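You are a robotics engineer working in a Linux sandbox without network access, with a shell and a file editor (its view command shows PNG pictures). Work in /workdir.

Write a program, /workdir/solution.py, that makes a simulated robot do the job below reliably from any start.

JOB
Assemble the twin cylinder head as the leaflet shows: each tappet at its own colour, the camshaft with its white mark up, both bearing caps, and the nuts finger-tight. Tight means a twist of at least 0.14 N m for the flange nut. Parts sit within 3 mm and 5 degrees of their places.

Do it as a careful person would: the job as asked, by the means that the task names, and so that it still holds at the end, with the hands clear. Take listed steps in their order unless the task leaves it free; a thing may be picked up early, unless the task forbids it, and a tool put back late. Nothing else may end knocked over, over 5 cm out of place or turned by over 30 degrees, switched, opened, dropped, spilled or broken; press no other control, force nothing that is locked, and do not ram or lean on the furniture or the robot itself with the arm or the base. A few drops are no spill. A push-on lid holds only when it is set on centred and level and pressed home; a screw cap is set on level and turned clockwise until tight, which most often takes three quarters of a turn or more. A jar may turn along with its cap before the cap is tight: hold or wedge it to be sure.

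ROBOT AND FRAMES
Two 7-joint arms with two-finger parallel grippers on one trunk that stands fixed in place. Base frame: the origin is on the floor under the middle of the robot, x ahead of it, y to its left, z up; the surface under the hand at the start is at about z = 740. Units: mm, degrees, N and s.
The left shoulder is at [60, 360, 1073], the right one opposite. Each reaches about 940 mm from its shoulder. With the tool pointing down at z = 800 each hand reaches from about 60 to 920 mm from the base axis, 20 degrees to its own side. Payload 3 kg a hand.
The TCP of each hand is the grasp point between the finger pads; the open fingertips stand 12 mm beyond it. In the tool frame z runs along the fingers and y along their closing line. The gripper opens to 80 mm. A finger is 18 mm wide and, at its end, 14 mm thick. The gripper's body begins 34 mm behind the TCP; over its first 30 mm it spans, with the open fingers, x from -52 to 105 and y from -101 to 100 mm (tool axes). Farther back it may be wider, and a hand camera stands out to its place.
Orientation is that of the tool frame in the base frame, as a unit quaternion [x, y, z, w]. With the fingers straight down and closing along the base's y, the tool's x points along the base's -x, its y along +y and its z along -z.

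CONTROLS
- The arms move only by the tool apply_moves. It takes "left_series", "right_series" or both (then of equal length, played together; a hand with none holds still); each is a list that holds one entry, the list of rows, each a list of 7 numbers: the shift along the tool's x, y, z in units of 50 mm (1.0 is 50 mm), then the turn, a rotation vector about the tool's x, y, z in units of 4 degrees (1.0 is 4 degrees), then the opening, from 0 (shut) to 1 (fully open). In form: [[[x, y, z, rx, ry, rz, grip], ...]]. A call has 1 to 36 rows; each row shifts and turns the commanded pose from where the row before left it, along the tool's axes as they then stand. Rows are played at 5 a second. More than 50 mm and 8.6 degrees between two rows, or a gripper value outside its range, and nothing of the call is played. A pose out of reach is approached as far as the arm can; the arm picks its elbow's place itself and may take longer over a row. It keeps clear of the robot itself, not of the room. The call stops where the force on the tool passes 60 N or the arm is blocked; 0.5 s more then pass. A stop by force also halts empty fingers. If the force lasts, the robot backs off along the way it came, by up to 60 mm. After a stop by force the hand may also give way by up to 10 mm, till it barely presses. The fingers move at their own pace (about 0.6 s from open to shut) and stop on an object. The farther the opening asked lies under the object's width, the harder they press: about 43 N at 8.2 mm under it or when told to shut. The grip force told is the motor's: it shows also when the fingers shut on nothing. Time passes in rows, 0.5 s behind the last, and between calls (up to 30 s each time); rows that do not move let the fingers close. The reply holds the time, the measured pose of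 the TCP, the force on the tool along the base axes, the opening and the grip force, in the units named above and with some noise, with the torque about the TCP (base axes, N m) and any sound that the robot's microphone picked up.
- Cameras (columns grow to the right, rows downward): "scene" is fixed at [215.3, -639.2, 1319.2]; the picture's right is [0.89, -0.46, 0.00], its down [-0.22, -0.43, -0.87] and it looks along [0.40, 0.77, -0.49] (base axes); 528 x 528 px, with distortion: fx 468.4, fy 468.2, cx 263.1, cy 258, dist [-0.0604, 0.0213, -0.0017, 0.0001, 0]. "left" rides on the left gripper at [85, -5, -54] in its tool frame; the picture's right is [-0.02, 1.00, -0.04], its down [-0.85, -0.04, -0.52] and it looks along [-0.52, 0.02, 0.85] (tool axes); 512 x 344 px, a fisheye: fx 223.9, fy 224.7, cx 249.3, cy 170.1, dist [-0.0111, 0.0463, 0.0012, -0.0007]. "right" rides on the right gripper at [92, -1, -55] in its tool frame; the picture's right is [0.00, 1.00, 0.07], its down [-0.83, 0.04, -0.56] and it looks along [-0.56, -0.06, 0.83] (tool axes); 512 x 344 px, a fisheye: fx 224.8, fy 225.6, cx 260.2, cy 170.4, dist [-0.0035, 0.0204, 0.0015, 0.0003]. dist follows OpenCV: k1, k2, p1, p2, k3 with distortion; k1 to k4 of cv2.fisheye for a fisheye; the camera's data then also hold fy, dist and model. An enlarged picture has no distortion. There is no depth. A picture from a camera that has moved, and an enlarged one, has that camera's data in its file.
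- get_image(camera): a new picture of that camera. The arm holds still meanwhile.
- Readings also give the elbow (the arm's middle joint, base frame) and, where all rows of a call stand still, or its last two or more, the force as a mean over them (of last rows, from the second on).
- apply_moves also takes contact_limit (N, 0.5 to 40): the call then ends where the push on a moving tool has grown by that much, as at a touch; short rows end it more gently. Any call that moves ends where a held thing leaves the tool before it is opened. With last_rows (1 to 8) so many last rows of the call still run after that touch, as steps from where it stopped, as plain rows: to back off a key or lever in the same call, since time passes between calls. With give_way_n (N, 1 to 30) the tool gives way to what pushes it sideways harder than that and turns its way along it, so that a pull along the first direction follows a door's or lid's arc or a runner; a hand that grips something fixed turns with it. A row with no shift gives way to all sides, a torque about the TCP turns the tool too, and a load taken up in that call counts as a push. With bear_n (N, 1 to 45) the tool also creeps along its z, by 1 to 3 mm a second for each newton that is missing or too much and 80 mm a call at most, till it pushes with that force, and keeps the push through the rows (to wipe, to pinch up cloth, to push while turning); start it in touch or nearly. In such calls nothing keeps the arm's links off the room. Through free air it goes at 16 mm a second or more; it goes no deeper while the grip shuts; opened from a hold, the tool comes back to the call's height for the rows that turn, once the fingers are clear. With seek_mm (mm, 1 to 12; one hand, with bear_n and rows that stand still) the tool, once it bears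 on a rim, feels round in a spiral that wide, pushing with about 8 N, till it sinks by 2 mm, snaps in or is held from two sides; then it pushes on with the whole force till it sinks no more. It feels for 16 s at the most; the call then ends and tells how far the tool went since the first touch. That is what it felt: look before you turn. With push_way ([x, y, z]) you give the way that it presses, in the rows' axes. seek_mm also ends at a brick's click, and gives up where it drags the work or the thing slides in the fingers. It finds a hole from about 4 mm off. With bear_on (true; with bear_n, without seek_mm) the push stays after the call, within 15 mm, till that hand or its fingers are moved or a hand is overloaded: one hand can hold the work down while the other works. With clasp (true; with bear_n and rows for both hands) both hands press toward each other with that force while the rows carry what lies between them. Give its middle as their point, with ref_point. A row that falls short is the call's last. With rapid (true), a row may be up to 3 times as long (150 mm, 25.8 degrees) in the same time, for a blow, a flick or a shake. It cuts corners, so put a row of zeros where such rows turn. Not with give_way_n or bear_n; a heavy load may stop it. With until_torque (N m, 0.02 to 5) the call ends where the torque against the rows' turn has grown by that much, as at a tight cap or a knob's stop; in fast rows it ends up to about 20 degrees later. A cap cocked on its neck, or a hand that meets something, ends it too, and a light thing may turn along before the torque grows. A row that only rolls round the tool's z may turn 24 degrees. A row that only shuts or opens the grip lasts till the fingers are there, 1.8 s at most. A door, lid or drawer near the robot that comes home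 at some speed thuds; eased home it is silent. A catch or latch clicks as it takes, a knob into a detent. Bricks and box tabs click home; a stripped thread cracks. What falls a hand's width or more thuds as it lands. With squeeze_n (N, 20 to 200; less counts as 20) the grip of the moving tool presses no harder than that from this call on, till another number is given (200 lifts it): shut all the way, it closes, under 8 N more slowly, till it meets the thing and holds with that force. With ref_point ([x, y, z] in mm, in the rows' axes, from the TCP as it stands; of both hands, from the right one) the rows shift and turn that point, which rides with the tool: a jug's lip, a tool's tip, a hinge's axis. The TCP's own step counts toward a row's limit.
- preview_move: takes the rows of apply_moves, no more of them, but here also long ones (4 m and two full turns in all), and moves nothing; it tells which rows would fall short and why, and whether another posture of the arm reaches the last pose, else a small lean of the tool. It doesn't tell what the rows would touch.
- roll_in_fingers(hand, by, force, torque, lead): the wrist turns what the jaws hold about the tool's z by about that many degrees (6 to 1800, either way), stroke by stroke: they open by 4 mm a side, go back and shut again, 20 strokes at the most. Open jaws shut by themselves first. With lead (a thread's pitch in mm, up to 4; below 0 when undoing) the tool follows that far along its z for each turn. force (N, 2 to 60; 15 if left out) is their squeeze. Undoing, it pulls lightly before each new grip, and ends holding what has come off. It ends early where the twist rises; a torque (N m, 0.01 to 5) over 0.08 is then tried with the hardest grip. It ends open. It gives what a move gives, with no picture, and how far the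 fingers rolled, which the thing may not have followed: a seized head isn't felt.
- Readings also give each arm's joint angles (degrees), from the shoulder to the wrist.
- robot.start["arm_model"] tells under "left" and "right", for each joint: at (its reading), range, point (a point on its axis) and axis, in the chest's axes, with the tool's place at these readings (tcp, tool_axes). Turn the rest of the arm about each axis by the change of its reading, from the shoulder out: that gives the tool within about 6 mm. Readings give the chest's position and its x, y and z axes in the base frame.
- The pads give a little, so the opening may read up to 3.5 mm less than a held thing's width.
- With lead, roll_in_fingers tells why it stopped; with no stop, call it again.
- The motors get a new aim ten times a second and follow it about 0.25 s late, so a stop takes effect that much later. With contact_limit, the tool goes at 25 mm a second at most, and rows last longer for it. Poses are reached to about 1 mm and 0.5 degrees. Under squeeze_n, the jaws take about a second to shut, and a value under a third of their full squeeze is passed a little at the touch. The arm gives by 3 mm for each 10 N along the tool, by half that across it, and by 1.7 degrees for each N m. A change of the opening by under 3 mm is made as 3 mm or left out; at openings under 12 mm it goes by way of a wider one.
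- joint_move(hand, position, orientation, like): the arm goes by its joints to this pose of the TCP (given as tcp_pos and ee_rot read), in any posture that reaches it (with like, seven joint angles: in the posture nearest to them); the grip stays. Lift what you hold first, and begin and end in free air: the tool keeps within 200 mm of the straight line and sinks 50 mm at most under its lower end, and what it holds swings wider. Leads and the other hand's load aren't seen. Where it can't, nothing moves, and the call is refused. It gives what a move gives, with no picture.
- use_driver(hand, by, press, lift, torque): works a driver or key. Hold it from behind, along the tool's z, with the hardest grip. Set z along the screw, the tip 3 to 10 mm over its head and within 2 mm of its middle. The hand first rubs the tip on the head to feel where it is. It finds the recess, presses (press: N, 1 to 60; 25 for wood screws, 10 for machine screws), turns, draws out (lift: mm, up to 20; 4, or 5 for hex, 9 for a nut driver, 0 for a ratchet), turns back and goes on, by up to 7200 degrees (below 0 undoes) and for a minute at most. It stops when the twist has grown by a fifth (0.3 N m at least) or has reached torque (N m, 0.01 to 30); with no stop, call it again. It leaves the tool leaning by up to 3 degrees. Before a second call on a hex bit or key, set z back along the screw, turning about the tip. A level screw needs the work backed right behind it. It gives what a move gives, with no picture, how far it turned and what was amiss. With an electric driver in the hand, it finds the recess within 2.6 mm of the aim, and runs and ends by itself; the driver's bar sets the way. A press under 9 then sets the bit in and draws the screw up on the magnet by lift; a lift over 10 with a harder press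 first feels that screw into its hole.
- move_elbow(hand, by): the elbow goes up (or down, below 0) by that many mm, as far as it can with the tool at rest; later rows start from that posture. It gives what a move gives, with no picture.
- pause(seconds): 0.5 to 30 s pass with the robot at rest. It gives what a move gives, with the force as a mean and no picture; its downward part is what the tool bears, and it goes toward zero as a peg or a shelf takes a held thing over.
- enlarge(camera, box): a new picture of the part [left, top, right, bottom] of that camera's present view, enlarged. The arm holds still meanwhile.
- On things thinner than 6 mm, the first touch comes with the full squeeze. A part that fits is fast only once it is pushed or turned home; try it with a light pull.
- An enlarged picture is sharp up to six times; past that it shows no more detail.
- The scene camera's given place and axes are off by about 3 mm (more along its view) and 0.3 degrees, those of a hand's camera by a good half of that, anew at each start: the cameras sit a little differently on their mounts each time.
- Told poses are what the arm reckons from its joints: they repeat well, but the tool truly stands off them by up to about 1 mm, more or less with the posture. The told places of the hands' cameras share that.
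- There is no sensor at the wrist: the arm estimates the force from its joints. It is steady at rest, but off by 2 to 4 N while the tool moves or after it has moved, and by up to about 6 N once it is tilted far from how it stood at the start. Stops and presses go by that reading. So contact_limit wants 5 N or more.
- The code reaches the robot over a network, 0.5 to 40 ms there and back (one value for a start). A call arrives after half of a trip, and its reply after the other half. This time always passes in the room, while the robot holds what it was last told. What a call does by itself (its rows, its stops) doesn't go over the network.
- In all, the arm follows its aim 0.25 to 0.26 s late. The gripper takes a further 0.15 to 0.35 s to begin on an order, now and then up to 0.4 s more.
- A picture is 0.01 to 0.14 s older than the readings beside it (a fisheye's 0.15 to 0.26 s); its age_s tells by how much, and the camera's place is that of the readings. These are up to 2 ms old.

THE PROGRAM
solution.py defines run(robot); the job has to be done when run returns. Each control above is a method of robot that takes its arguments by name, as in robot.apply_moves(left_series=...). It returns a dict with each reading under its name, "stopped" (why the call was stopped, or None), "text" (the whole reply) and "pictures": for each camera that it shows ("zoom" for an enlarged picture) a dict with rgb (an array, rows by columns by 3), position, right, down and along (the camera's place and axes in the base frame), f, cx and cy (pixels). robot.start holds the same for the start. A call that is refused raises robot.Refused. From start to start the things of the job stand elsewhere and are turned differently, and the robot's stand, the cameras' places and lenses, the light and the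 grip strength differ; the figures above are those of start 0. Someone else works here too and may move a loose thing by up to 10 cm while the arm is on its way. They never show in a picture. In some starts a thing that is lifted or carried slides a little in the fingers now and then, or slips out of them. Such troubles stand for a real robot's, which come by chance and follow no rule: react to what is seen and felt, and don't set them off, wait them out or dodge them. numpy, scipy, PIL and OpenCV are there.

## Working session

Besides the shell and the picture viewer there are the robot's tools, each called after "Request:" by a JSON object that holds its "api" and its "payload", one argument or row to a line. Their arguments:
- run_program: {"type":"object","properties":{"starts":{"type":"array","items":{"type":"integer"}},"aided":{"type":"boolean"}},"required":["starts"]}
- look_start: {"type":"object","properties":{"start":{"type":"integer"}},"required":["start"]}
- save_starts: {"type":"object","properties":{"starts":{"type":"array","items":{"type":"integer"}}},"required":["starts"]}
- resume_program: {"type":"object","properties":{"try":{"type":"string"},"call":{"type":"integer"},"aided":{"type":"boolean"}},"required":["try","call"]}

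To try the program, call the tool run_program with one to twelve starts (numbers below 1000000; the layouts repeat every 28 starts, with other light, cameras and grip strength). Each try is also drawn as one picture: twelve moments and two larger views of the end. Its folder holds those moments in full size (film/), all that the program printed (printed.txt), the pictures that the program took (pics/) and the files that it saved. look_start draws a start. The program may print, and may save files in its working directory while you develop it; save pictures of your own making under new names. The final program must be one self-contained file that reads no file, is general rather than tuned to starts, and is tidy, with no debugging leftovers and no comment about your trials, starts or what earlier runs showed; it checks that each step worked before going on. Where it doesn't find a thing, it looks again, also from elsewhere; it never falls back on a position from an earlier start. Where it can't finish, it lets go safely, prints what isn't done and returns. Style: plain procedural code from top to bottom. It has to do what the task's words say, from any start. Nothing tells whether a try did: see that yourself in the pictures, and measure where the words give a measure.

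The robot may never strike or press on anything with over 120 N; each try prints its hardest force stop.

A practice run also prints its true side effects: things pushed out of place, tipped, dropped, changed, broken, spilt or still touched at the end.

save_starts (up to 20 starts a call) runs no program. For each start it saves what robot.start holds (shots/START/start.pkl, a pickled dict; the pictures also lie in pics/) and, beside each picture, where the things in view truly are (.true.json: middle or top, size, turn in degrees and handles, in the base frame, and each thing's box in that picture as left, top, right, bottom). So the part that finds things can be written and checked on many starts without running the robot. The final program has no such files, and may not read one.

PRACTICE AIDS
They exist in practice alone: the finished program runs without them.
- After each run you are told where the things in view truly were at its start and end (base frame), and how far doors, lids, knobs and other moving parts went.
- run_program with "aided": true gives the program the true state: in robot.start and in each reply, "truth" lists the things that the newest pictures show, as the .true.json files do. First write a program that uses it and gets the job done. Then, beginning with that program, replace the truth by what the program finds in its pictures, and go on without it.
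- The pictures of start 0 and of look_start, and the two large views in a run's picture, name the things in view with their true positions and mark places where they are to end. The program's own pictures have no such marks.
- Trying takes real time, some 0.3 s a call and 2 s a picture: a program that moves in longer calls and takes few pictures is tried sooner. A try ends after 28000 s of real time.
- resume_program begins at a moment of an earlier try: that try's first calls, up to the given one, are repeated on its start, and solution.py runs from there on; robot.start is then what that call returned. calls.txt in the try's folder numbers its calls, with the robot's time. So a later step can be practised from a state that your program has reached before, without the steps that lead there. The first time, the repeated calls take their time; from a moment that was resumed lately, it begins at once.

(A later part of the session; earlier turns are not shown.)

Request:
{"api": "run_program", "payload": {
  "starts": [26,27,348,349,350,351,352,353,354,355,356,357]
}}

```text
start 26: the program ran to its end; ended at 1645 s after 644 calls; force stops 0; side effects: none; picture: runs/055_start26/film.png
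truly, at the start (base frame, mm): red tappet middle [588.0, 270.0, 756.0], turned -3.0 degrees; yellow tappet middle [713.0, 272.0, 756.0], turned 24.0 degrees; green tappet middle [548.0, 143.0, 756.0], turned -101.0 degrees; blue tappet middle [733.0, 141.0, 756.0], turned 176.0 degrees; camshaft middle [538.0, -52.0, 765.0], turned -69.0 degrees; bearing cap middle [709.0, -277.0, 751.0], turned 64.0 degrees; bearing cap middle [560.0, -330.0, 751.0], turned -139.0 degrees; flange nut middle [590.0, -260.0, 749.0], turned -51.0 degrees; flange nut middle [501.0, -491.0, 749.0], turned 152.0 degrees; flange nut middle [495.0, -274.0, 749.0], turned 132.0 degrees; flange nut middle [588.0, -395.0, 749.0], turned 171.0 degrees
truly, at the end (base frame, mm): red tappet middle [710.0, 1.0, 840.0], turned -103.0 degrees; yellow tappet middle [705.0, -42.0, 840.0], turned 31.0 degrees; green tappet middle [698.0, -84.0, 840.0], turned -63.0 degrees; blue tappet middle [693.0, -127.0, 840.0], turned 153.0 degrees; camshaft middle [703.0, -49.0, 869.0], turned -98.0 degrees; bearing cap middle [688.0, -164.0, 879.0], turned 82.0 degrees; bearing cap middle [716.0, 38.0, 879.0], turned 81.0 degrees; flange nut middle [658.0, -160.0, 896.0], turned -20.0 degrees; flange nut middle [745.0, 34.0, 896.0], turned 84.0 degrees; flange nut middle [686.0, 43.0, 896.0], turned 160.0 degrees; flange nut middle [717.0, -168.0, 896.0], turned -155.0 degrees
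A camshaft was laid down for a new grip.
A camshaft has slipped out of the fingers.
A camshaft was laid down for a new grip.
A camshaft was laid down for a new grip.
The cylinder head is assembled.

start 27: the program ran to its end; ended at 1516 s after 588 calls; force stops 0; side effects: none; picture: runs/055_start27/film.png
truly, at the start (base frame, mm): red tappet middle [499.0, 181.0, 746.0], turned 19.0 degrees; yellow tappet middle [601.0, 215.0, 746.0], turned -84.0 degrees; green tappet middle [695.0, 279.0, 746.0], turned 83.0 degrees; blue tappet middle [497.0, 252.0, 746.0], turned -96.0 degrees; camshaft middle [462.0, -5.0, 765.0], turned -101.0 degrees; bearing cap middle [678.0, -289.0, 743.0], turned 56.0 degrees; bearing cap middle [703.0, -390.0, 743.0], turned -35.0 degrees; flange nut middle [476.0, -282.0, 741.0], turned -55.0 degrees; flange nut middle [461.0, -203.0, 741.0], turned 150.0 degrees; flange nut middle [408.0, -194.0, 741.0], turned -107.0 degrees; flange nut middle [416.0, -277.0, 741.0], turned -31.0 degrees
truly, at the end (base frame, mm): red tappet middle [646.0, 3.0, 821.0], turned 91.0 degrees; yellow tappet middle [639.0, -34.0, 821.0], turned -140.0 degrees; green tappet middle [632.0, -72.0, 821.0], turned 72.0 degrees; blue tappet middle [624.0, -109.0, 821.0], turned -124.0 degrees; camshaft middle [638.0, -40.0, 846.0], turned -101.0 degrees; bearing cap middle [653.0, 36.0, 855.0], turned 78.0 degrees; bearing cap middle [618.0, -141.0, 855.0], turned -102.0 degrees; flange nut middle [644.0, -146.0, 870.0], turned -61.0 degrees; flange nut middle [627.0, 41.0, 870.0], turned 149.0 degrees; flange nut middle [679.0, 31.0, 870.0], turned -105.0 degrees; flange nut middle [592.0, -136.0, 870.0], turned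 -31.0 degrees
A nut does not show where it was seen before.
The cylinder head is assembled.

start 348: the program ran to its end; ended at 1482 s after 577 calls; force stops 0; side effects: none; picture: runs/055_start348/film.png
truly, at the start (base frame, mm): red tappet middle [474.0, 358.0, 759.0], turned 154.0 degrees; yellow tappet middle [400.0, 287.0, 759.0], turned 122.0 degrees; green tappet middle [443.0, 271.0, 759.0], turned -99.0 degrees; blue tappet middle [614.0, 357.0, 759.0], turned 177.0 degrees; camshaft middle [440.0, 58.0, 779.0], turned -90.0 degrees; bearing cap middle [693.0, -176.0, 755.0], turned -121.0 degrees; bearing cap middle [696.0, -244.0, 755.0], turned 70.0 degrees; flange nut middle [422.0, -154.0, 753.0], turned -61.0 degrees; flange nut middle [499.0, -136.0, 753.0], turned 98.0 degrees; flange nut middle [588.0, -245.0, 753.0], turned -53.0 degrees; flange nut middle [460.0, -213.0, 753.0], turned -67.0 degrees
truly, at the end (base frame, mm): red tappet middle [620.0, 102.0, 836.0], turned 62.0 degrees; yellow tappet middle [620.0, 63.0, 836.0], turned 120.0 degrees; green tappet middle [620.0, 24.0, 836.0], turned -102.0 degrees; blue tappet middle [619.0, -16.0, 836.0], turned 146.0 degrees; camshaft middle [620.0, 57.0, 862.0], turned -90.0 degrees; bearing cap middle [619.0, -50.0, 871.0], turned -91.0 degrees; bearing cap middle [620.0, 137.0, 871.0], turned 89.0 degrees; flange nut middle [647.0, -50.0, 887.0], turned 123.0 degrees; flange nut middle [648.0, 136.0, 887.0], turned -72.0 degrees; flange nut middle [592.0, -49.0, 887.0], turned 138.0 degrees; flange nut middle [593.0, 136.0, 887.0], turned 122.0 degrees
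The cylinder head is assembled.

start 349: the program ran to its end; ended at 1505 s after 598 calls; force stops 0; side effects: none; picture: runs/055_start349/film.png
truly, at the start (base frame, mm): red tappet middle [667.0, 327.0, 759.0], turned -40.0 degrees; yellow tappet middle [573.0, 332.0, 759.0], turned -65.0 degrees; green tappet middle [540.0, 519.0, 759.0], turned -96.0 degrees; blue tappet middle [484.0, 287.0, 759.0], turned 35.0 degrees; camshaft middle [514.0, 92.0, 778.0], turned -89.0 degrees; bearing cap middle [877.0, -140.0, 755.0], turned 91.0 degrees; bearing cap middle [767.0, -288.0, 755.0], turned 178.0 degrees; flange nut middle [473.0, -80.0, 754.0], turned 179.0 degrees; flange nut middle [461.0, -117.0, 754.0], turned -114.0 degrees; flange nut middle [593.0, -116.0, 754.0], turned 10.0 degrees; flange nut middle [633.0, -364.0, 754.0], turned -118.0 degrees
truly, at the end (base frame, mm): red tappet middle [693.0, 136.0, 832.0], turned -124.0 degrees; yellow tappet middle [694.0, 100.0, 832.0], turned -110.0 degrees; green tappet middle [694.0, 63.0, 832.0], turned -95.0 degrees; blue tappet middle [694.0, 25.0, 832.0], turned -9.0 degrees; camshaft middle [693.0, 94.0, 857.0], turned -89.0 degrees; bearing cap middle [695.0, -7.0, 865.0], turned 90.0 degrees; bearing cap middle [693.0, 169.0, 865.0], turned -90.0 degrees; flange nut middle [667.0, 169.0, 880.0], turned 9.0 degrees; flange nut middle [719.0, 169.0, 880.0], turned 72.0 degrees; flange nut middle [721.0, -7.0, 880.0], turned -159.0 degrees; flange nut middle [669.0, -7.0, 880.0], turned 68.0 degrees
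A tappet does not show where it was seen before.
The cylinder head is assembled.

start 350: the program ran to its end; ended at 1392 s after 577 calls; force stops 0; side effects: none; picture: runs/055_start350/film.png
truly, at the start (base frame, mm): red tappet middle [628.0, 159.0, 757.0], turned 151.0 degrees; yellow tappet middle [671.0, 271.0, 757.0], turned 75.0 degrees; green tappet middle [483.0, 373.0, 757.0], turned -170.0 degrees; blue tappet middle [510.0, 173.0, 757.0], turned 100.0 degrees; camshaft middle [436.0, -55.0, 766.0], turned -65.0 degrees; bearing cap middle [639.0, -264.0, 753.0], turned 104.0 degrees; bearing cap middle [622.0, -362.0, 753.0], turned 138.0 degrees; flange nut middle [495.0, -249.0, 751.0], turned 4.0 degrees; flange nut middle [503.0, -372.0, 751.0], turned -24.0 degrees; flange nut middle [509.0, -201.0, 751.0], turned 140.0 degrees; flange nut middle [357.0, -230.0, 751.0], turned -118.0 degrees; leaflet middle [851.0, -50.0, 871.0], turned -105.0 degrees
truly, at the end (base frame, mm): red tappet middle [604.0, 7.0, 835.0], turned 110.0 degrees; yellow tappet middle [598.0, -33.0, 835.0], turned 68.0 degrees; green tappet middle [593.0, -72.0, 835.0], turned -163.0 degrees; blue tappet middle [587.0, -112.0, 835.0], turned 127.0 degrees; camshaft middle [598.0, -38.0, 863.0], turned -98.0 degrees; bearing cap middle [583.0, -146.0, 872.0], turned 82.0 degrees; bearing cap middle [609.0, 42.0, 872.0], turned 82.0 degrees; flange nut middle [581.0, 46.0, 888.0], turned 121.0 degrees; flange nut middle [636.0, 38.0, 888.0], turned 121.0 degrees; flange nut middle [555.0, -143.0, 888.0], turned -104.0 degrees; flange nut middle [610.0, -150.0, 888.0], turned 1.0 degrees
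A camshaft was laid down for a new grip.
The cylinder head is assembled.

start 351: the program ran to its end; ended at 1443 s after 563 calls; force stops 0; side effects: none; picture: runs/055_start351/film.png
truly, at the start (base frame, mm): red tappet middle [508.0, 413.0, 743.0], turned 70.0 degrees; yellow tappet middle [399.0, 308.0, 743.0], turned -100.0 degrees; green tappet middle [645.0, 506.0, 743.0], turned 143.0 degrees; blue tappet middle [459.0, 398.0, 743.0], turned 9.0 degrees; camshaft middle [412.0, 133.0, 762.0], turned -92.0 degrees; bearing cap middle [654.0, -120.0, 739.0], turned 107.0 degrees; bearing cap middle [537.0, -120.0, 739.0], turned 39.0 degrees; flange nut middle [379.0, -59.0, 737.0], turned 135.0 degrees; flange nut middle [485.0, -73.0, 737.0], turned 36.0 degrees; flange nut middle [413.0, -143.0, 737.0], turned -58.0 degrees; flange nut middle [373.0, -204.0, 737.0], turned -80.0 degrees
truly, at the end (base frame, mm): red tappet middle [593.0, 172.0, 817.0], turned -23.0 degrees; yellow tappet middle [592.0, 134.0, 817.0], turned -118.0 degrees; green tappet middle [591.0, 96.0, 817.0], turned 143.0 degrees; blue tappet middle [590.0, 58.0, 817.0], turned -22.0 degrees; camshaft middle [592.0, 129.0, 842.0], turned -92.0 degrees; bearing cap middle [589.0, 25.0, 851.0], turned 87.0 degrees; bearing cap middle [594.0, 205.0, 851.0], turned 87.0 degrees; flange nut middle [562.0, 26.0, 866.0], turned 20.0 degrees; flange nut middle [620.0, 204.0, 866.0], turned -84.0 degrees; flange nut middle [615.0, 24.0, 866.0], turned -174.0 degrees; flange nut middle [567.0, 206.0, 866.0], turned 170.0 degrees
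The cylinder head is assembled.

start 352: the program ran to its end; ended at 2025 s after 1095 calls; force stops 0; side effects: none; picture: runs/055_start352/film.png
truly, at the start (base frame, mm): red tappet middle [775.0, 194.0, 750.0], turned -134.0 degrees; yellow tappet middle [658.0, 39.0, 750.0], turned -130.0 degrees; green tappet middle [663.0, 213.0, 750.0], turned 37.0 degrees; blue tappet middle [764.0, 125.0, 750.0], turned -142.0 degrees; camshaft middle [583.0, -27.0, 769.0], turned -104.0 degrees; bearing cap middle [727.0, -266.0, 746.0], turned -37.0 degrees; bearing cap middle [803.0, -363.0, 746.0], turned 148.0 degrees; flange nut middle [502.0, -111.0, 744.0], turned -3.0 degrees; flange nut middle [630.0, -378.0, 744.0], turned 85.0 degrees; flange nut middle [693.0, -235.0, 744.0], turned -150.0 degrees; flange nut middle [523.0, -210.0, 744.0], turned -110.0 degrees
truly, at the end (base frame, mm): red tappet middle [768.0, -30.0, 824.0], turned 123.0 degrees; yellow tappet middle [759.0, -66.0, 824.0], turned -98.0 degrees; green tappet middle [750.0, -103.0, 824.0], turned -38.0 degrees; blue tappet middle [740.0, -139.0, 824.0], turned -68.0 degrees; camshaft middle [758.0, -71.0, 849.0], turned -104.0 degrees; bearing cap middle [777.0, 2.0, 858.0], turned -105.0 degrees; bearing cap middle [732.0, -171.0, 858.0], turned 75.0 degrees; flange nut middle [751.0, 9.0, 873.0], turned 102.0 degrees; flange nut middle [802.0, -4.0, 873.0], turned 42.0 degrees; flange nut middle [706.0, -165.0, 873.0], turned 83.0 degrees; flange nut middle [758.0, -178.0, 873.0], turned 128.0 degrees
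A tappet was laid down for a new grip.
The cylinder head is assembled.

start 353: the program ran to its end; ended at 1419 s after 570 calls; force stops 0; side effects: none; picture: runs/055_start353/film.png
truly, at the start (base frame, mm): red tappet middle [554.0, 160.0, 757.0], turned -3.0 degrees; yellow tappet middle [765.0, 291.0, 757.0], turned 55.0 degrees; green tappet middle [593.0, 265.0, 757.0], turned -156.0 degrees; blue tappet middle [791.0, 225.0, 757.0], turned 156.0 degrees; camshaft middle [545.0, -5.0, 776.0], turned -95.0 degrees; bearing cap middle [591.0, -214.0, 753.0], turned -157.0 degrees; bearing cap middle [776.0, -348.0, 753.0], turned -48.0 degrees; flange nut middle [728.0, -208.0, 751.0], turned -3.0 degrees; flange nut middle [618.0, -372.0, 751.0], turned -54.0 degrees; flange nut middle [626.0, -319.0, 751.0], turned -100.0 degrees; flange nut middle [551.0, -383.0, 751.0], turned -66.0 degrees
truly, at the end (base frame, mm): red tappet middle [728.0, 25.0, 834.0], turned -39.0 degrees; yellow tappet middle [725.0, -14.0, 834.0], turned 51.0 degrees; green tappet middle [722.0, -54.0, 834.0], turned -162.0 degrees; blue tappet middle [718.0, -92.0, 834.0], turned 119.0 degrees; camshaft middle [724.0, -20.0, 861.0], turned -95.0 degrees; bearing cap middle [731.0, 60.0, 870.0], turned 85.0 degrees; bearing cap middle [716.0, -127.0, 870.0], turned -95.0 degrees; flange nut middle [688.0, -125.0, 885.0], turned -131.0 degrees; flange nut middle [743.0, -129.0, 885.0], turned -175.0 degrees; flange nut middle [704.0, 62.0, 885.0], turned -24.0 degrees; flange nut middle [759.0, 57.0, 885.0], turned -146.0 degrees
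The cylinder head is assembled.

start 354: the program ran to its end; ended at 1427 s after 542 calls; force stops 0; side effects: none; picture: runs/055_start354/film.png
truly, at the start (base frame, mm): red tappet middle [486.0, 216.0, 759.0], turned -104.0 degrees; yellow tappet middle [389.0, 383.0, 759.0], turned 165.0 degrees; green tappet middle [443.0, 134.0, 759.0], turned 146.0 degrees; blue tappet middle [379.0, 128.0, 759.0], turned 97.0 degrees; camshaft middle [399.0, -46.0, 777.0], turned -94.0 degrees; bearing cap middle [488.0, -238.0, 755.0], turned 115.0 degrees; bearing cap middle [418.0, -465.0, 755.0], turned -141.0 degrees; flange nut middle [409.0, -365.0, 753.0], turned 0.0 degrees; flange nut middle [483.0, -322.0, 753.0], turned 65.0 degrees; flange nut middle [389.0, -305.0, 753.0], turned -165.0 degrees; flange nut middle [516.0, -382.0, 753.0], turned 157.0 degrees
truly, at the end (base frame, mm): red tappet middle [581.0, -15.0, 832.0], turned -14.0 degrees; yellow tappet middle [579.0, -52.0, 832.0], turned 103.0 degrees; green tappet middle [576.0, -90.0, 832.0], turned 142.0 degrees; blue tappet middle [574.0, -127.0, 832.0], turned 62.0 degrees; camshaft middle [578.0, -58.0, 857.0], turned -94.0 degrees; bearing cap middle [583.0, 18.0, 866.0], turned 86.0 degrees; bearing cap middle [572.0, -159.0, 866.0], turned -93.0 degrees; flange nut middle [557.0, 19.0, 881.0], turned 131.0 degrees; flange nut middle [546.0, -158.0, 881.0], turned -162.0 degrees; flange nut middle [598.0, -161.0, 881.0], turned -39.0 degrees; flange nut middle [609.0, 16.0, 881.0], turned -67.0 degrees
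The cylinder head is assembled.

start 355: the program ran to its end; ended at 1297 s after 549 calls; force stops 0; side effects: none; picture: runs/055_start355/film.png
truly, at the start (base frame, mm): red tappet middle [581.0, -11.0, 760.0], turned 17.0 degrees; yellow tappet middle [667.0, -45.0, 760.0], turned -130.0 degrees; green tappet middle [720.0, 70.0, 760.0], turned 55.0 degrees; blue tappet middle [586.0, 94.0, 760.0], turned 84.0 degrees; camshaft middle [522.0, -169.0, 779.0], turned -104.0 degrees; bearing cap middle [549.0, -521.0, 756.0], turned 17.0 degrees; bearing cap middle [558.0, -625.0, 756.0], turned 64.0 degrees; flange nut middle [443.0, -412.0, 754.0], turned 74.0 degrees; flange nut middle [411.0, -461.0, 754.0], turned -159.0 degrees; flange nut middle [558.0, -383.0, 754.0], turned 34.0 degrees; flange nut middle [484.0, -476.0, 754.0], turned 141.0 degrees
truly, at the end (base frame, mm): red tappet middle [707.0, -171.0, 835.0], turned 80.0 degrees; yellow tappet middle [697.0, -208.0, 835.0], turned -130.0 degrees; green tappet middle [687.0, -246.0, 835.0], turned 86.0 degrees; blue tappet middle [678.0, -283.0, 835.0], turned 83.0 degrees; camshaft middle [696.0, -214.0, 862.0], turned -104.0 degrees; bearing cap middle [715.0, -138.0, 870.0], turned 75.0 degrees; bearing cap middle [670.0, -316.0, 870.0], turned 75.0 degrees; flange nut middle [741.0, -145.0, 886.0], turned -41.0 degrees; flange nut middle [644.0, -309.0, 886.0], turned 49.0 degrees; flange nut middle [696.0, -323.0, 886.0], turned -116.0 degrees; flange nut middle [689.0, -132.0, 886.0], turned -10.0 degrees
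The cylinder head is assembled.

start 356: the program ran to its end; ended at 1447 s after 553 calls; force stops 0; side effects: none; picture: runs/055_start356/film.png
truly, at the start (base frame, mm): red tappet middle [484.0, 466.0, 749.0], turned 44.0 degrees; yellow tappet middle [599.0, 622.0, 749.0], turned 161.0 degrees; green tappet middle [592.0, 486.0, 749.0], turned 67.0 degrees; blue tappet middle [476.0, 396.0, 749.0], turned -35.0 degrees; camshaft middle [544.0, 202.0, 770.0], turned -85.0 degrees; bearing cap middle [682.0, -61.0, 744.0], turned -59.0 degrees; bearing cap middle [881.0, -159.0, 744.0], turned 11.0 degrees; flange nut middle [582.0, -74.0, 742.0], turned 97.0 degrees; flange nut middle [519.0, -153.0, 742.0], turned 134.0 degrees; flange nut middle [568.0, 38.0, 742.0], turned -103.0 degrees; flange nut middle [552.0, -49.0, 742.0], turned -176.0 degrees
truly, at the end (base frame, mm): red tappet middle [719.0, 267.0, 832.0], turned -41.0 degrees; yellow tappet middle [723.0, 225.0, 832.0], turned 164.0 degrees; green tappet middle [727.0, 182.0, 832.0], turned 71.0 degrees; blue tappet middle [731.0, 139.0, 832.0], turned -31.0 degrees; camshaft middle [723.0, 218.0, 861.0], turned -85.0 degrees; bearing cap middle [716.0, 305.0, 871.0], turned -84.0 degrees; bearing cap middle [734.0, 102.0, 871.0], turned -85.0 degrees; flange nut middle [745.0, 307.0, 888.0], turned 172.0 degrees; flange nut middle [764.0, 105.0, 888.0], turned -144.0 degrees; flange nut middle [704.0, 99.0, 888.0], turned -26.0 degrees; flange nut middle [686.0, 302.0, 888.0], turned -98.0 degrees
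The cylinder head is assembled.

start 357: the program ran to its end; ended at 1548 s after 565 calls; force stops 0; side effects: none; picture: runs/055_start357/film.png
truly, at the start (base frame, mm): red tappet middle [565.0, 402.0, 749.0], turned 52.0 degrees; yellow tappet middle [452.0, 227.0, 749.0], turned -46.0 degrees; green tappet middle [573.0, 346.0, 749.0], turned -97.0 degrees; blue tappet middle [583.0, 229.0, 749.0], turned -154.0 degrees; camshaft middle [495.0, 67.0, 769.0], turned -90.0 degrees; bearing cap middle [629.0, -187.0, 745.0], turned 98.0 degrees; bearing cap middle [698.0, -332.0, 745.0], turned 102.0 degrees; flange nut middle [552.0, -123.0, 743.0], turned 178.0 degrees; flange nut middle [462.0, -175.0, 743.0], turned 159.0 degrees; flange nut middle [486.0, -125.0, 743.0], turned 58.0 degrees; flange nut middle [519.0, -293.0, 743.0], turned -41.0 degrees
truly, at the end (base frame, mm): red tappet middle [674.0, 115.0, 828.0], turned -43.0 degrees; yellow tappet middle [675.0, 74.0, 828.0], turned -46.0 degrees; green tappet middle [675.0, 33.0, 828.0], turned -97.0 degrees; blue tappet middle [675.0, -7.0, 828.0], turned -139.0 degrees; camshaft middle [675.0, 69.0, 856.0], turned -90.0 degrees; bearing cap middle [675.0, -43.0, 865.0], turned 89.0 degrees; bearing cap middle [674.0, 151.0, 865.0], turned -90.0 degrees; flange nut middle [703.0, -43.0, 882.0], turned 53.0 degrees; flange nut middle [703.0, 150.0, 882.0], turned 39.0 degrees; flange nut middle [646.0, 150.0, 882.0], turned -66.0 degrees; flange nut middle [646.0, -43.0, 882.0], turned -172.0 degrees
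A nut has slipped out of the fingers.
The cylinder head is assembled.
```

View /workdir/runs/055_start26/film.png

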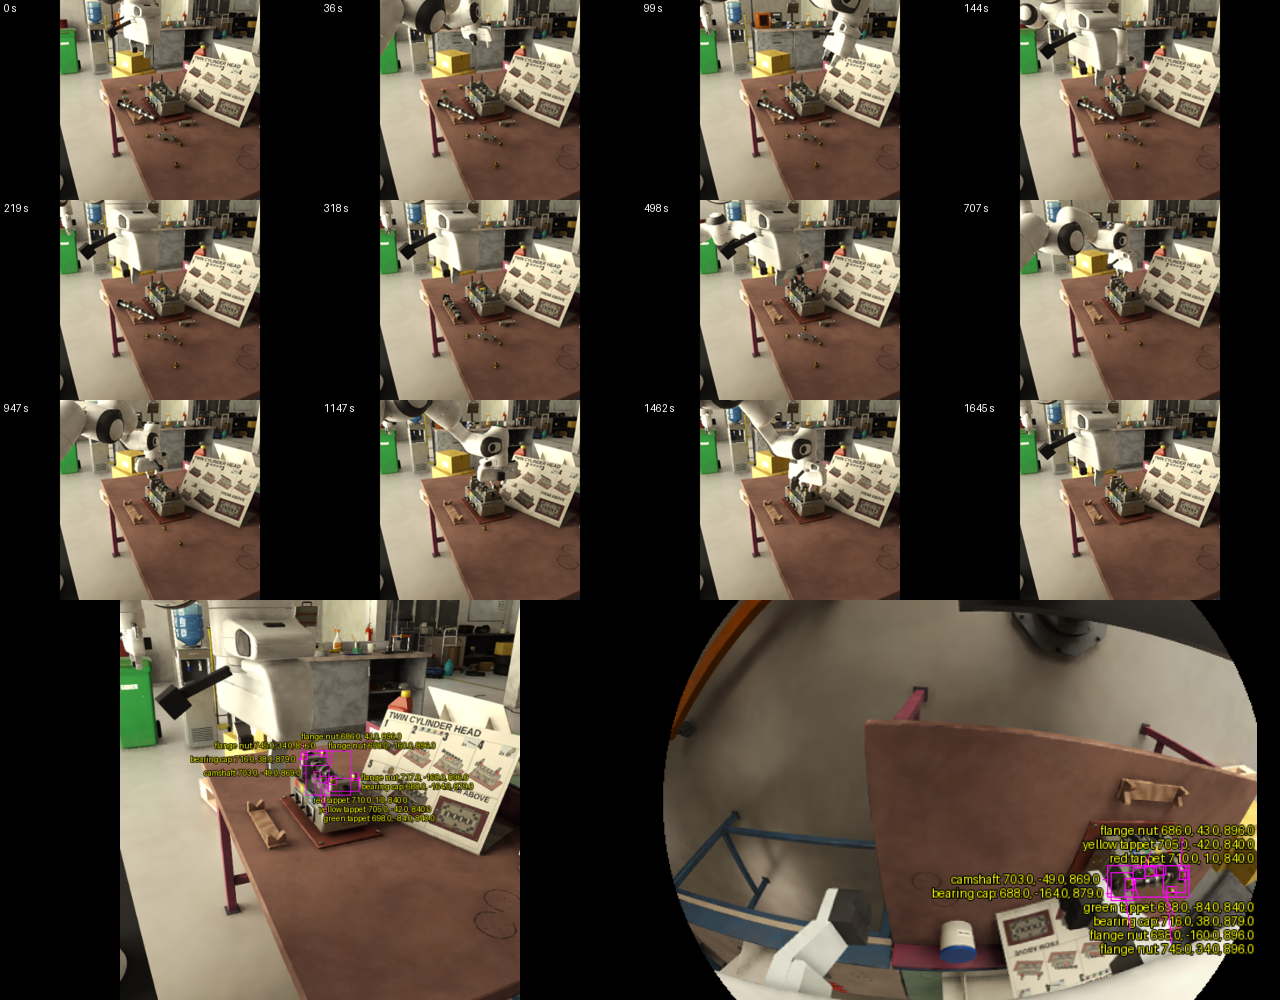

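```bash
cd /workdir && ls runs/055_start26 runs/055_start26/film; ls runs/055_start26/pics | tail -12; tail -25 runs/055_start26/calls.txt | cut -c1-200
```

```text
runs/055_start26:
calls.txt
film
film.png
pics
printed.txt
solution.py

runs/055_start26/film:
00_0s.png
01_36s.png
02_99s.png
03_144s.png
04_219s.png
05_318s.png
06_498s.png
07_707s.png
08_947s.png
09_1147s.png
10_1462s.png
11_1645s.png
695_zoom.json
695_zoom.png
696_zoom.json
696_zoom.png
697_zoom.json
697_zoom.png
698_zoom.json
698_zoom.png
699_zoom.json
699_zoom.png
702_zoom.json
702_zoom.png
620 1622.2 s apply_moves
621 1623.5 s apply_moves
622 1625.0 s apply_moves
623 1626.7 s apply_moves
624 1626.7 s enlarge
625 1626.8 s enlarge
626 1627.2 s preview_move
627 1630.7 s apply_moves
628 1630.8 s enlarge
629 1630.8 s enlarge
630 1631.0 s enlarge
631 1631.1 s enlarge
632 1631.3 s enlarge
633 1631.4 s enlarge
634 1631.6 s enlarge
635 1631.7 s enlarge
636 1631.9 s enlarge
637 1632.0 s enlarge
638 1632.1 s enlarge
639 1632.2 s enlarge
640 1632.2 s enlarge
641 1632.5 s preview_move
642 1636.2 s apply_moves
643 1636.2 s enlarge
644 1645.0 s apply_moves
```

```bash
cd /workdir && python3 - <<'EOF'
import glob, cv2, numpy as np
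runs=[26,27,348,349,350,351,352,353,354,355,356,357]
ims=[]
for r in runs:
    f=sorted(glob.glob(f'runs/055_start{r}/pics/*_zoom.png'), key=lambda p:int(p.split('/')[-1].split('_')[0]))[-1]
    im=cv2.imread(f); im=cv2.resize(im,(512,512))
    im=np.clip(255*(im/255.)**0.75,0,255).astype(np.uint8)
    cv2.putText(im,str(r),(6,22),0,0.8,(0,255,255),2); ims.append(im)
for k in range(2):
    s=ims[6*k:6*k+6]
    cv2.imwrite(f'w/end{k}.png',np.vstack([np.hstack(s[:3]),np.hstack(s[3:])]))
EOF
```

```text
(no output)
```

View /workdir/w/end0.png

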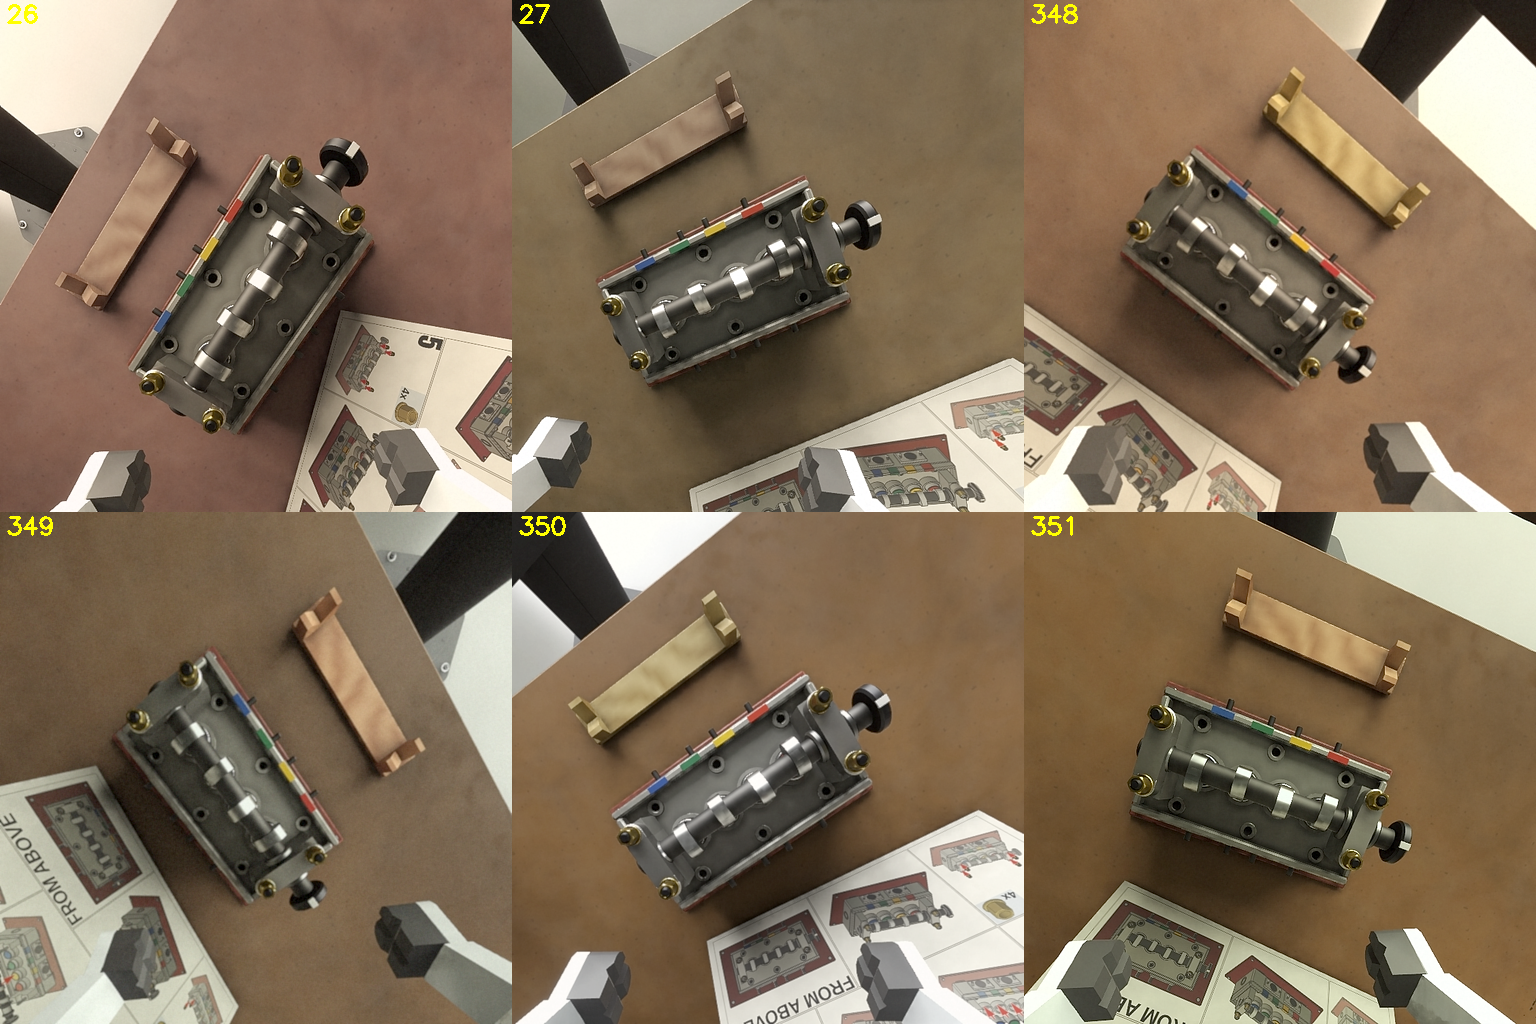

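View /workdir/w/end1.png

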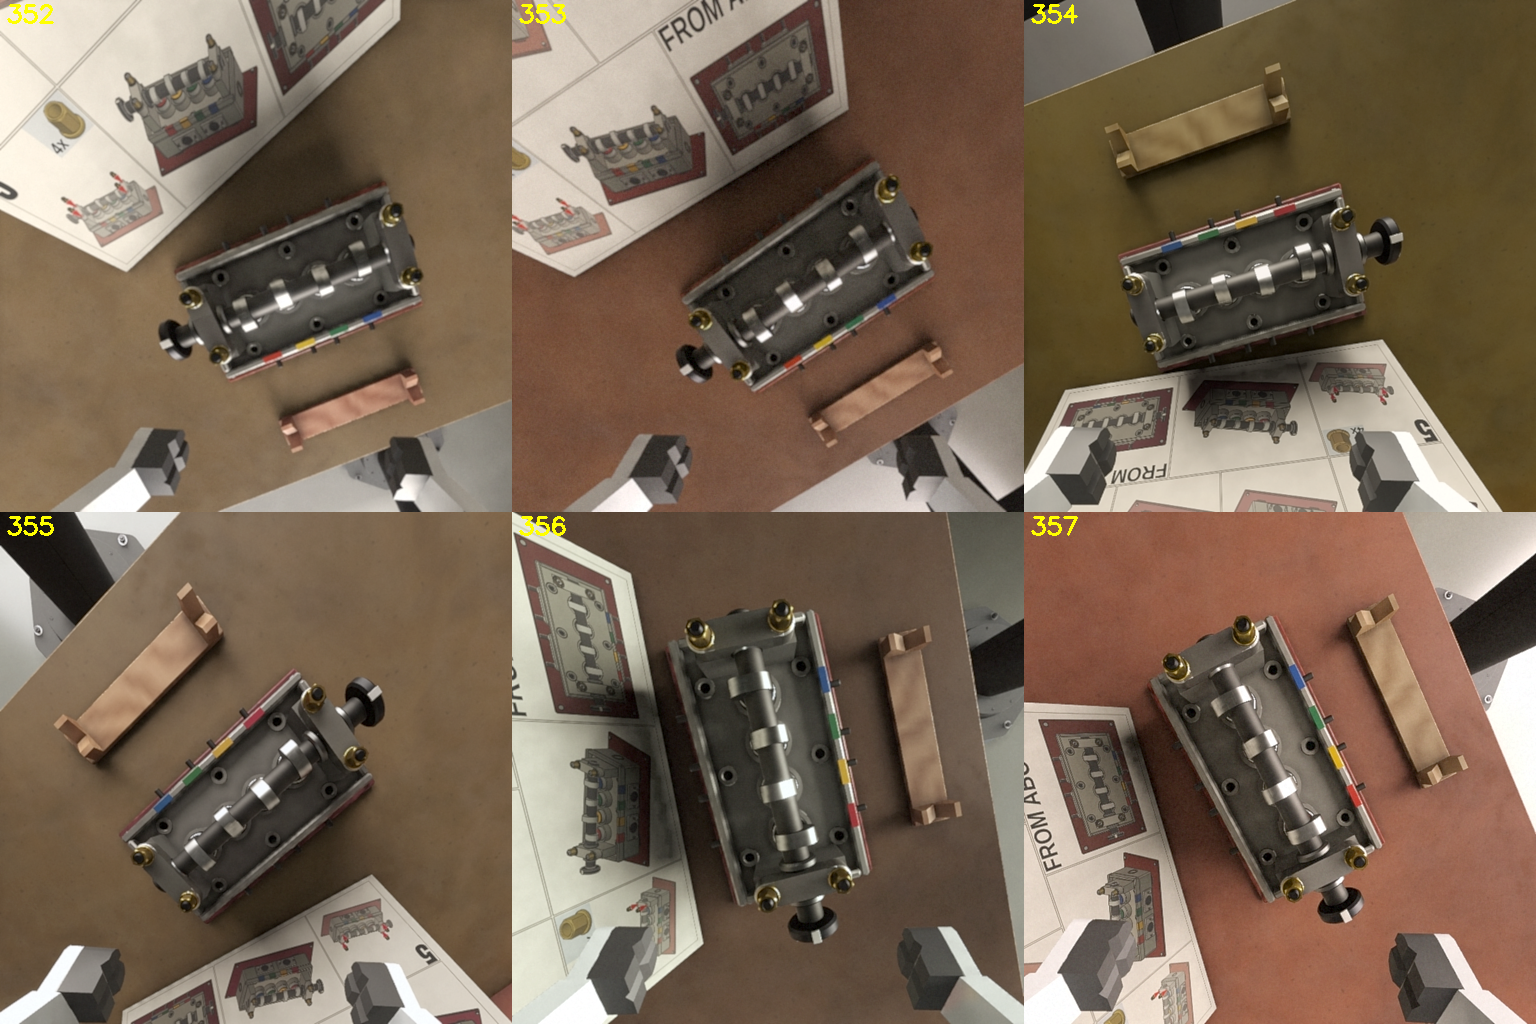

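```bash
cd /workdir && md5sum solution.py && cp solution.py w/final_055.py && cat w/set.py | head -40; ls w/*.py | tr '\n' ' '; echo; cat w/x9.py | head -70
```

```text
ce754be09509ae09bb00712747e5ae3b  solution.py
from dev import *
import pickle
def samples(G,old=True):
    g=type('g',(),G)
    for s in (29,35,36):
        d=pickle.load(open(f'/workdir/runs/021_start{s}/data.pkl','rb'));w=pickle.load(open(f'/workdir/runs/021_start{s}/world.pkl','rb'))
        for x in d:
            if x['tag'] in('far','near'):
                rgb=x['rgb'].astype(np.float32);x['log']=np.log(rgb+.25*float(np.median(rgb))+6)
                x['screens']=[(G['finger_model'](x['gap']),x['tool'])]+w.fixtures+[(p.model,p.pose) for p in w.parts]
                yield s,x['tag'],x,x['thing'],w.scale,w.table
    HP=pickle.load(open('/workdir/w/head.pkl','rb'))
    for s in (HP if old else ()):
        T=truth0(s)
        for v in views(G,s,''):
            if v['tag'].split()[0] in('far','hover') and 'cam' not in v['tag'] and 'head' not in v['tag']:
                t=min(T,key=lambda t:np.linalg.norm(np.array(t['centre'])-v['X']))
                if np.linalg.norm(np.array(t['centre'])-v['X'])<20: yield s,v['tag'].split()[0],v,t,HP[s][2,2],HP[s][2,3]
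w/base.py w/base2.py w/collect011.py w/debug.py w/dev.py w/e1.py w/e2.py w/e3.py w/e4.py w/e5.py w/e6.py w/e7.py w/ed.py w/final_055.py w/mont.py w/quick.py w/refine.py w/set.py w/t1.py w/t10.py w/t11.py w/t12.py w/t13.py w/t14.py w/t15.py w/t16.py w/t17.py w/t18.py w/t19.py w/t2.py w/t20.py w/t21.py w/t22.py w/t23.py w/t24.py w/t25.py w/t26.py w/t27.py w/t28.py w/t29.py w/t3.py w/t30.py w/t31.py w/t32.py w/t33.py w/t34.py w/t35.py w/t36.py w/t37.py w/t38.py w/t39.py w/t4.py w/t40.py w/t41.py w/t42.py w/t43.py w/t44.py w/t45.py w/t46.py w/t47.py w/t48.py w/t49.py w/t5.py w/t50.py w/t51.py w/t52.py w/t53.py w/t6.py w/t7.py w/t8.py w/t9.py w/truth.py w/x1.py w/x10.py w/x2.py w/x3.py w/x4.py w/x5.py w/x6.py w/x7.py w/x8.py w/x9.py 


def _attach(robot, run):
    world = _pickle.load(open(f'/workdir/runs/{run}/world.pkl', 'rb')); _D['world'] = world
    r = robot.pause(seconds=0.5)
    for a in world.arms: a.robot = robot; note(a, r, True); a.opening = a.gap
    for v in world.bare_head:
        rgb = v['rgb'].astype(np.float32); v['log'] = np.log(rgb + .25 * float(np.median(rgb)) + 6)
    return world
def _run(robot):
    world = _attach(robot, '049_start230')
    install(world, world.seats[4])
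    clear_hands(world)
```

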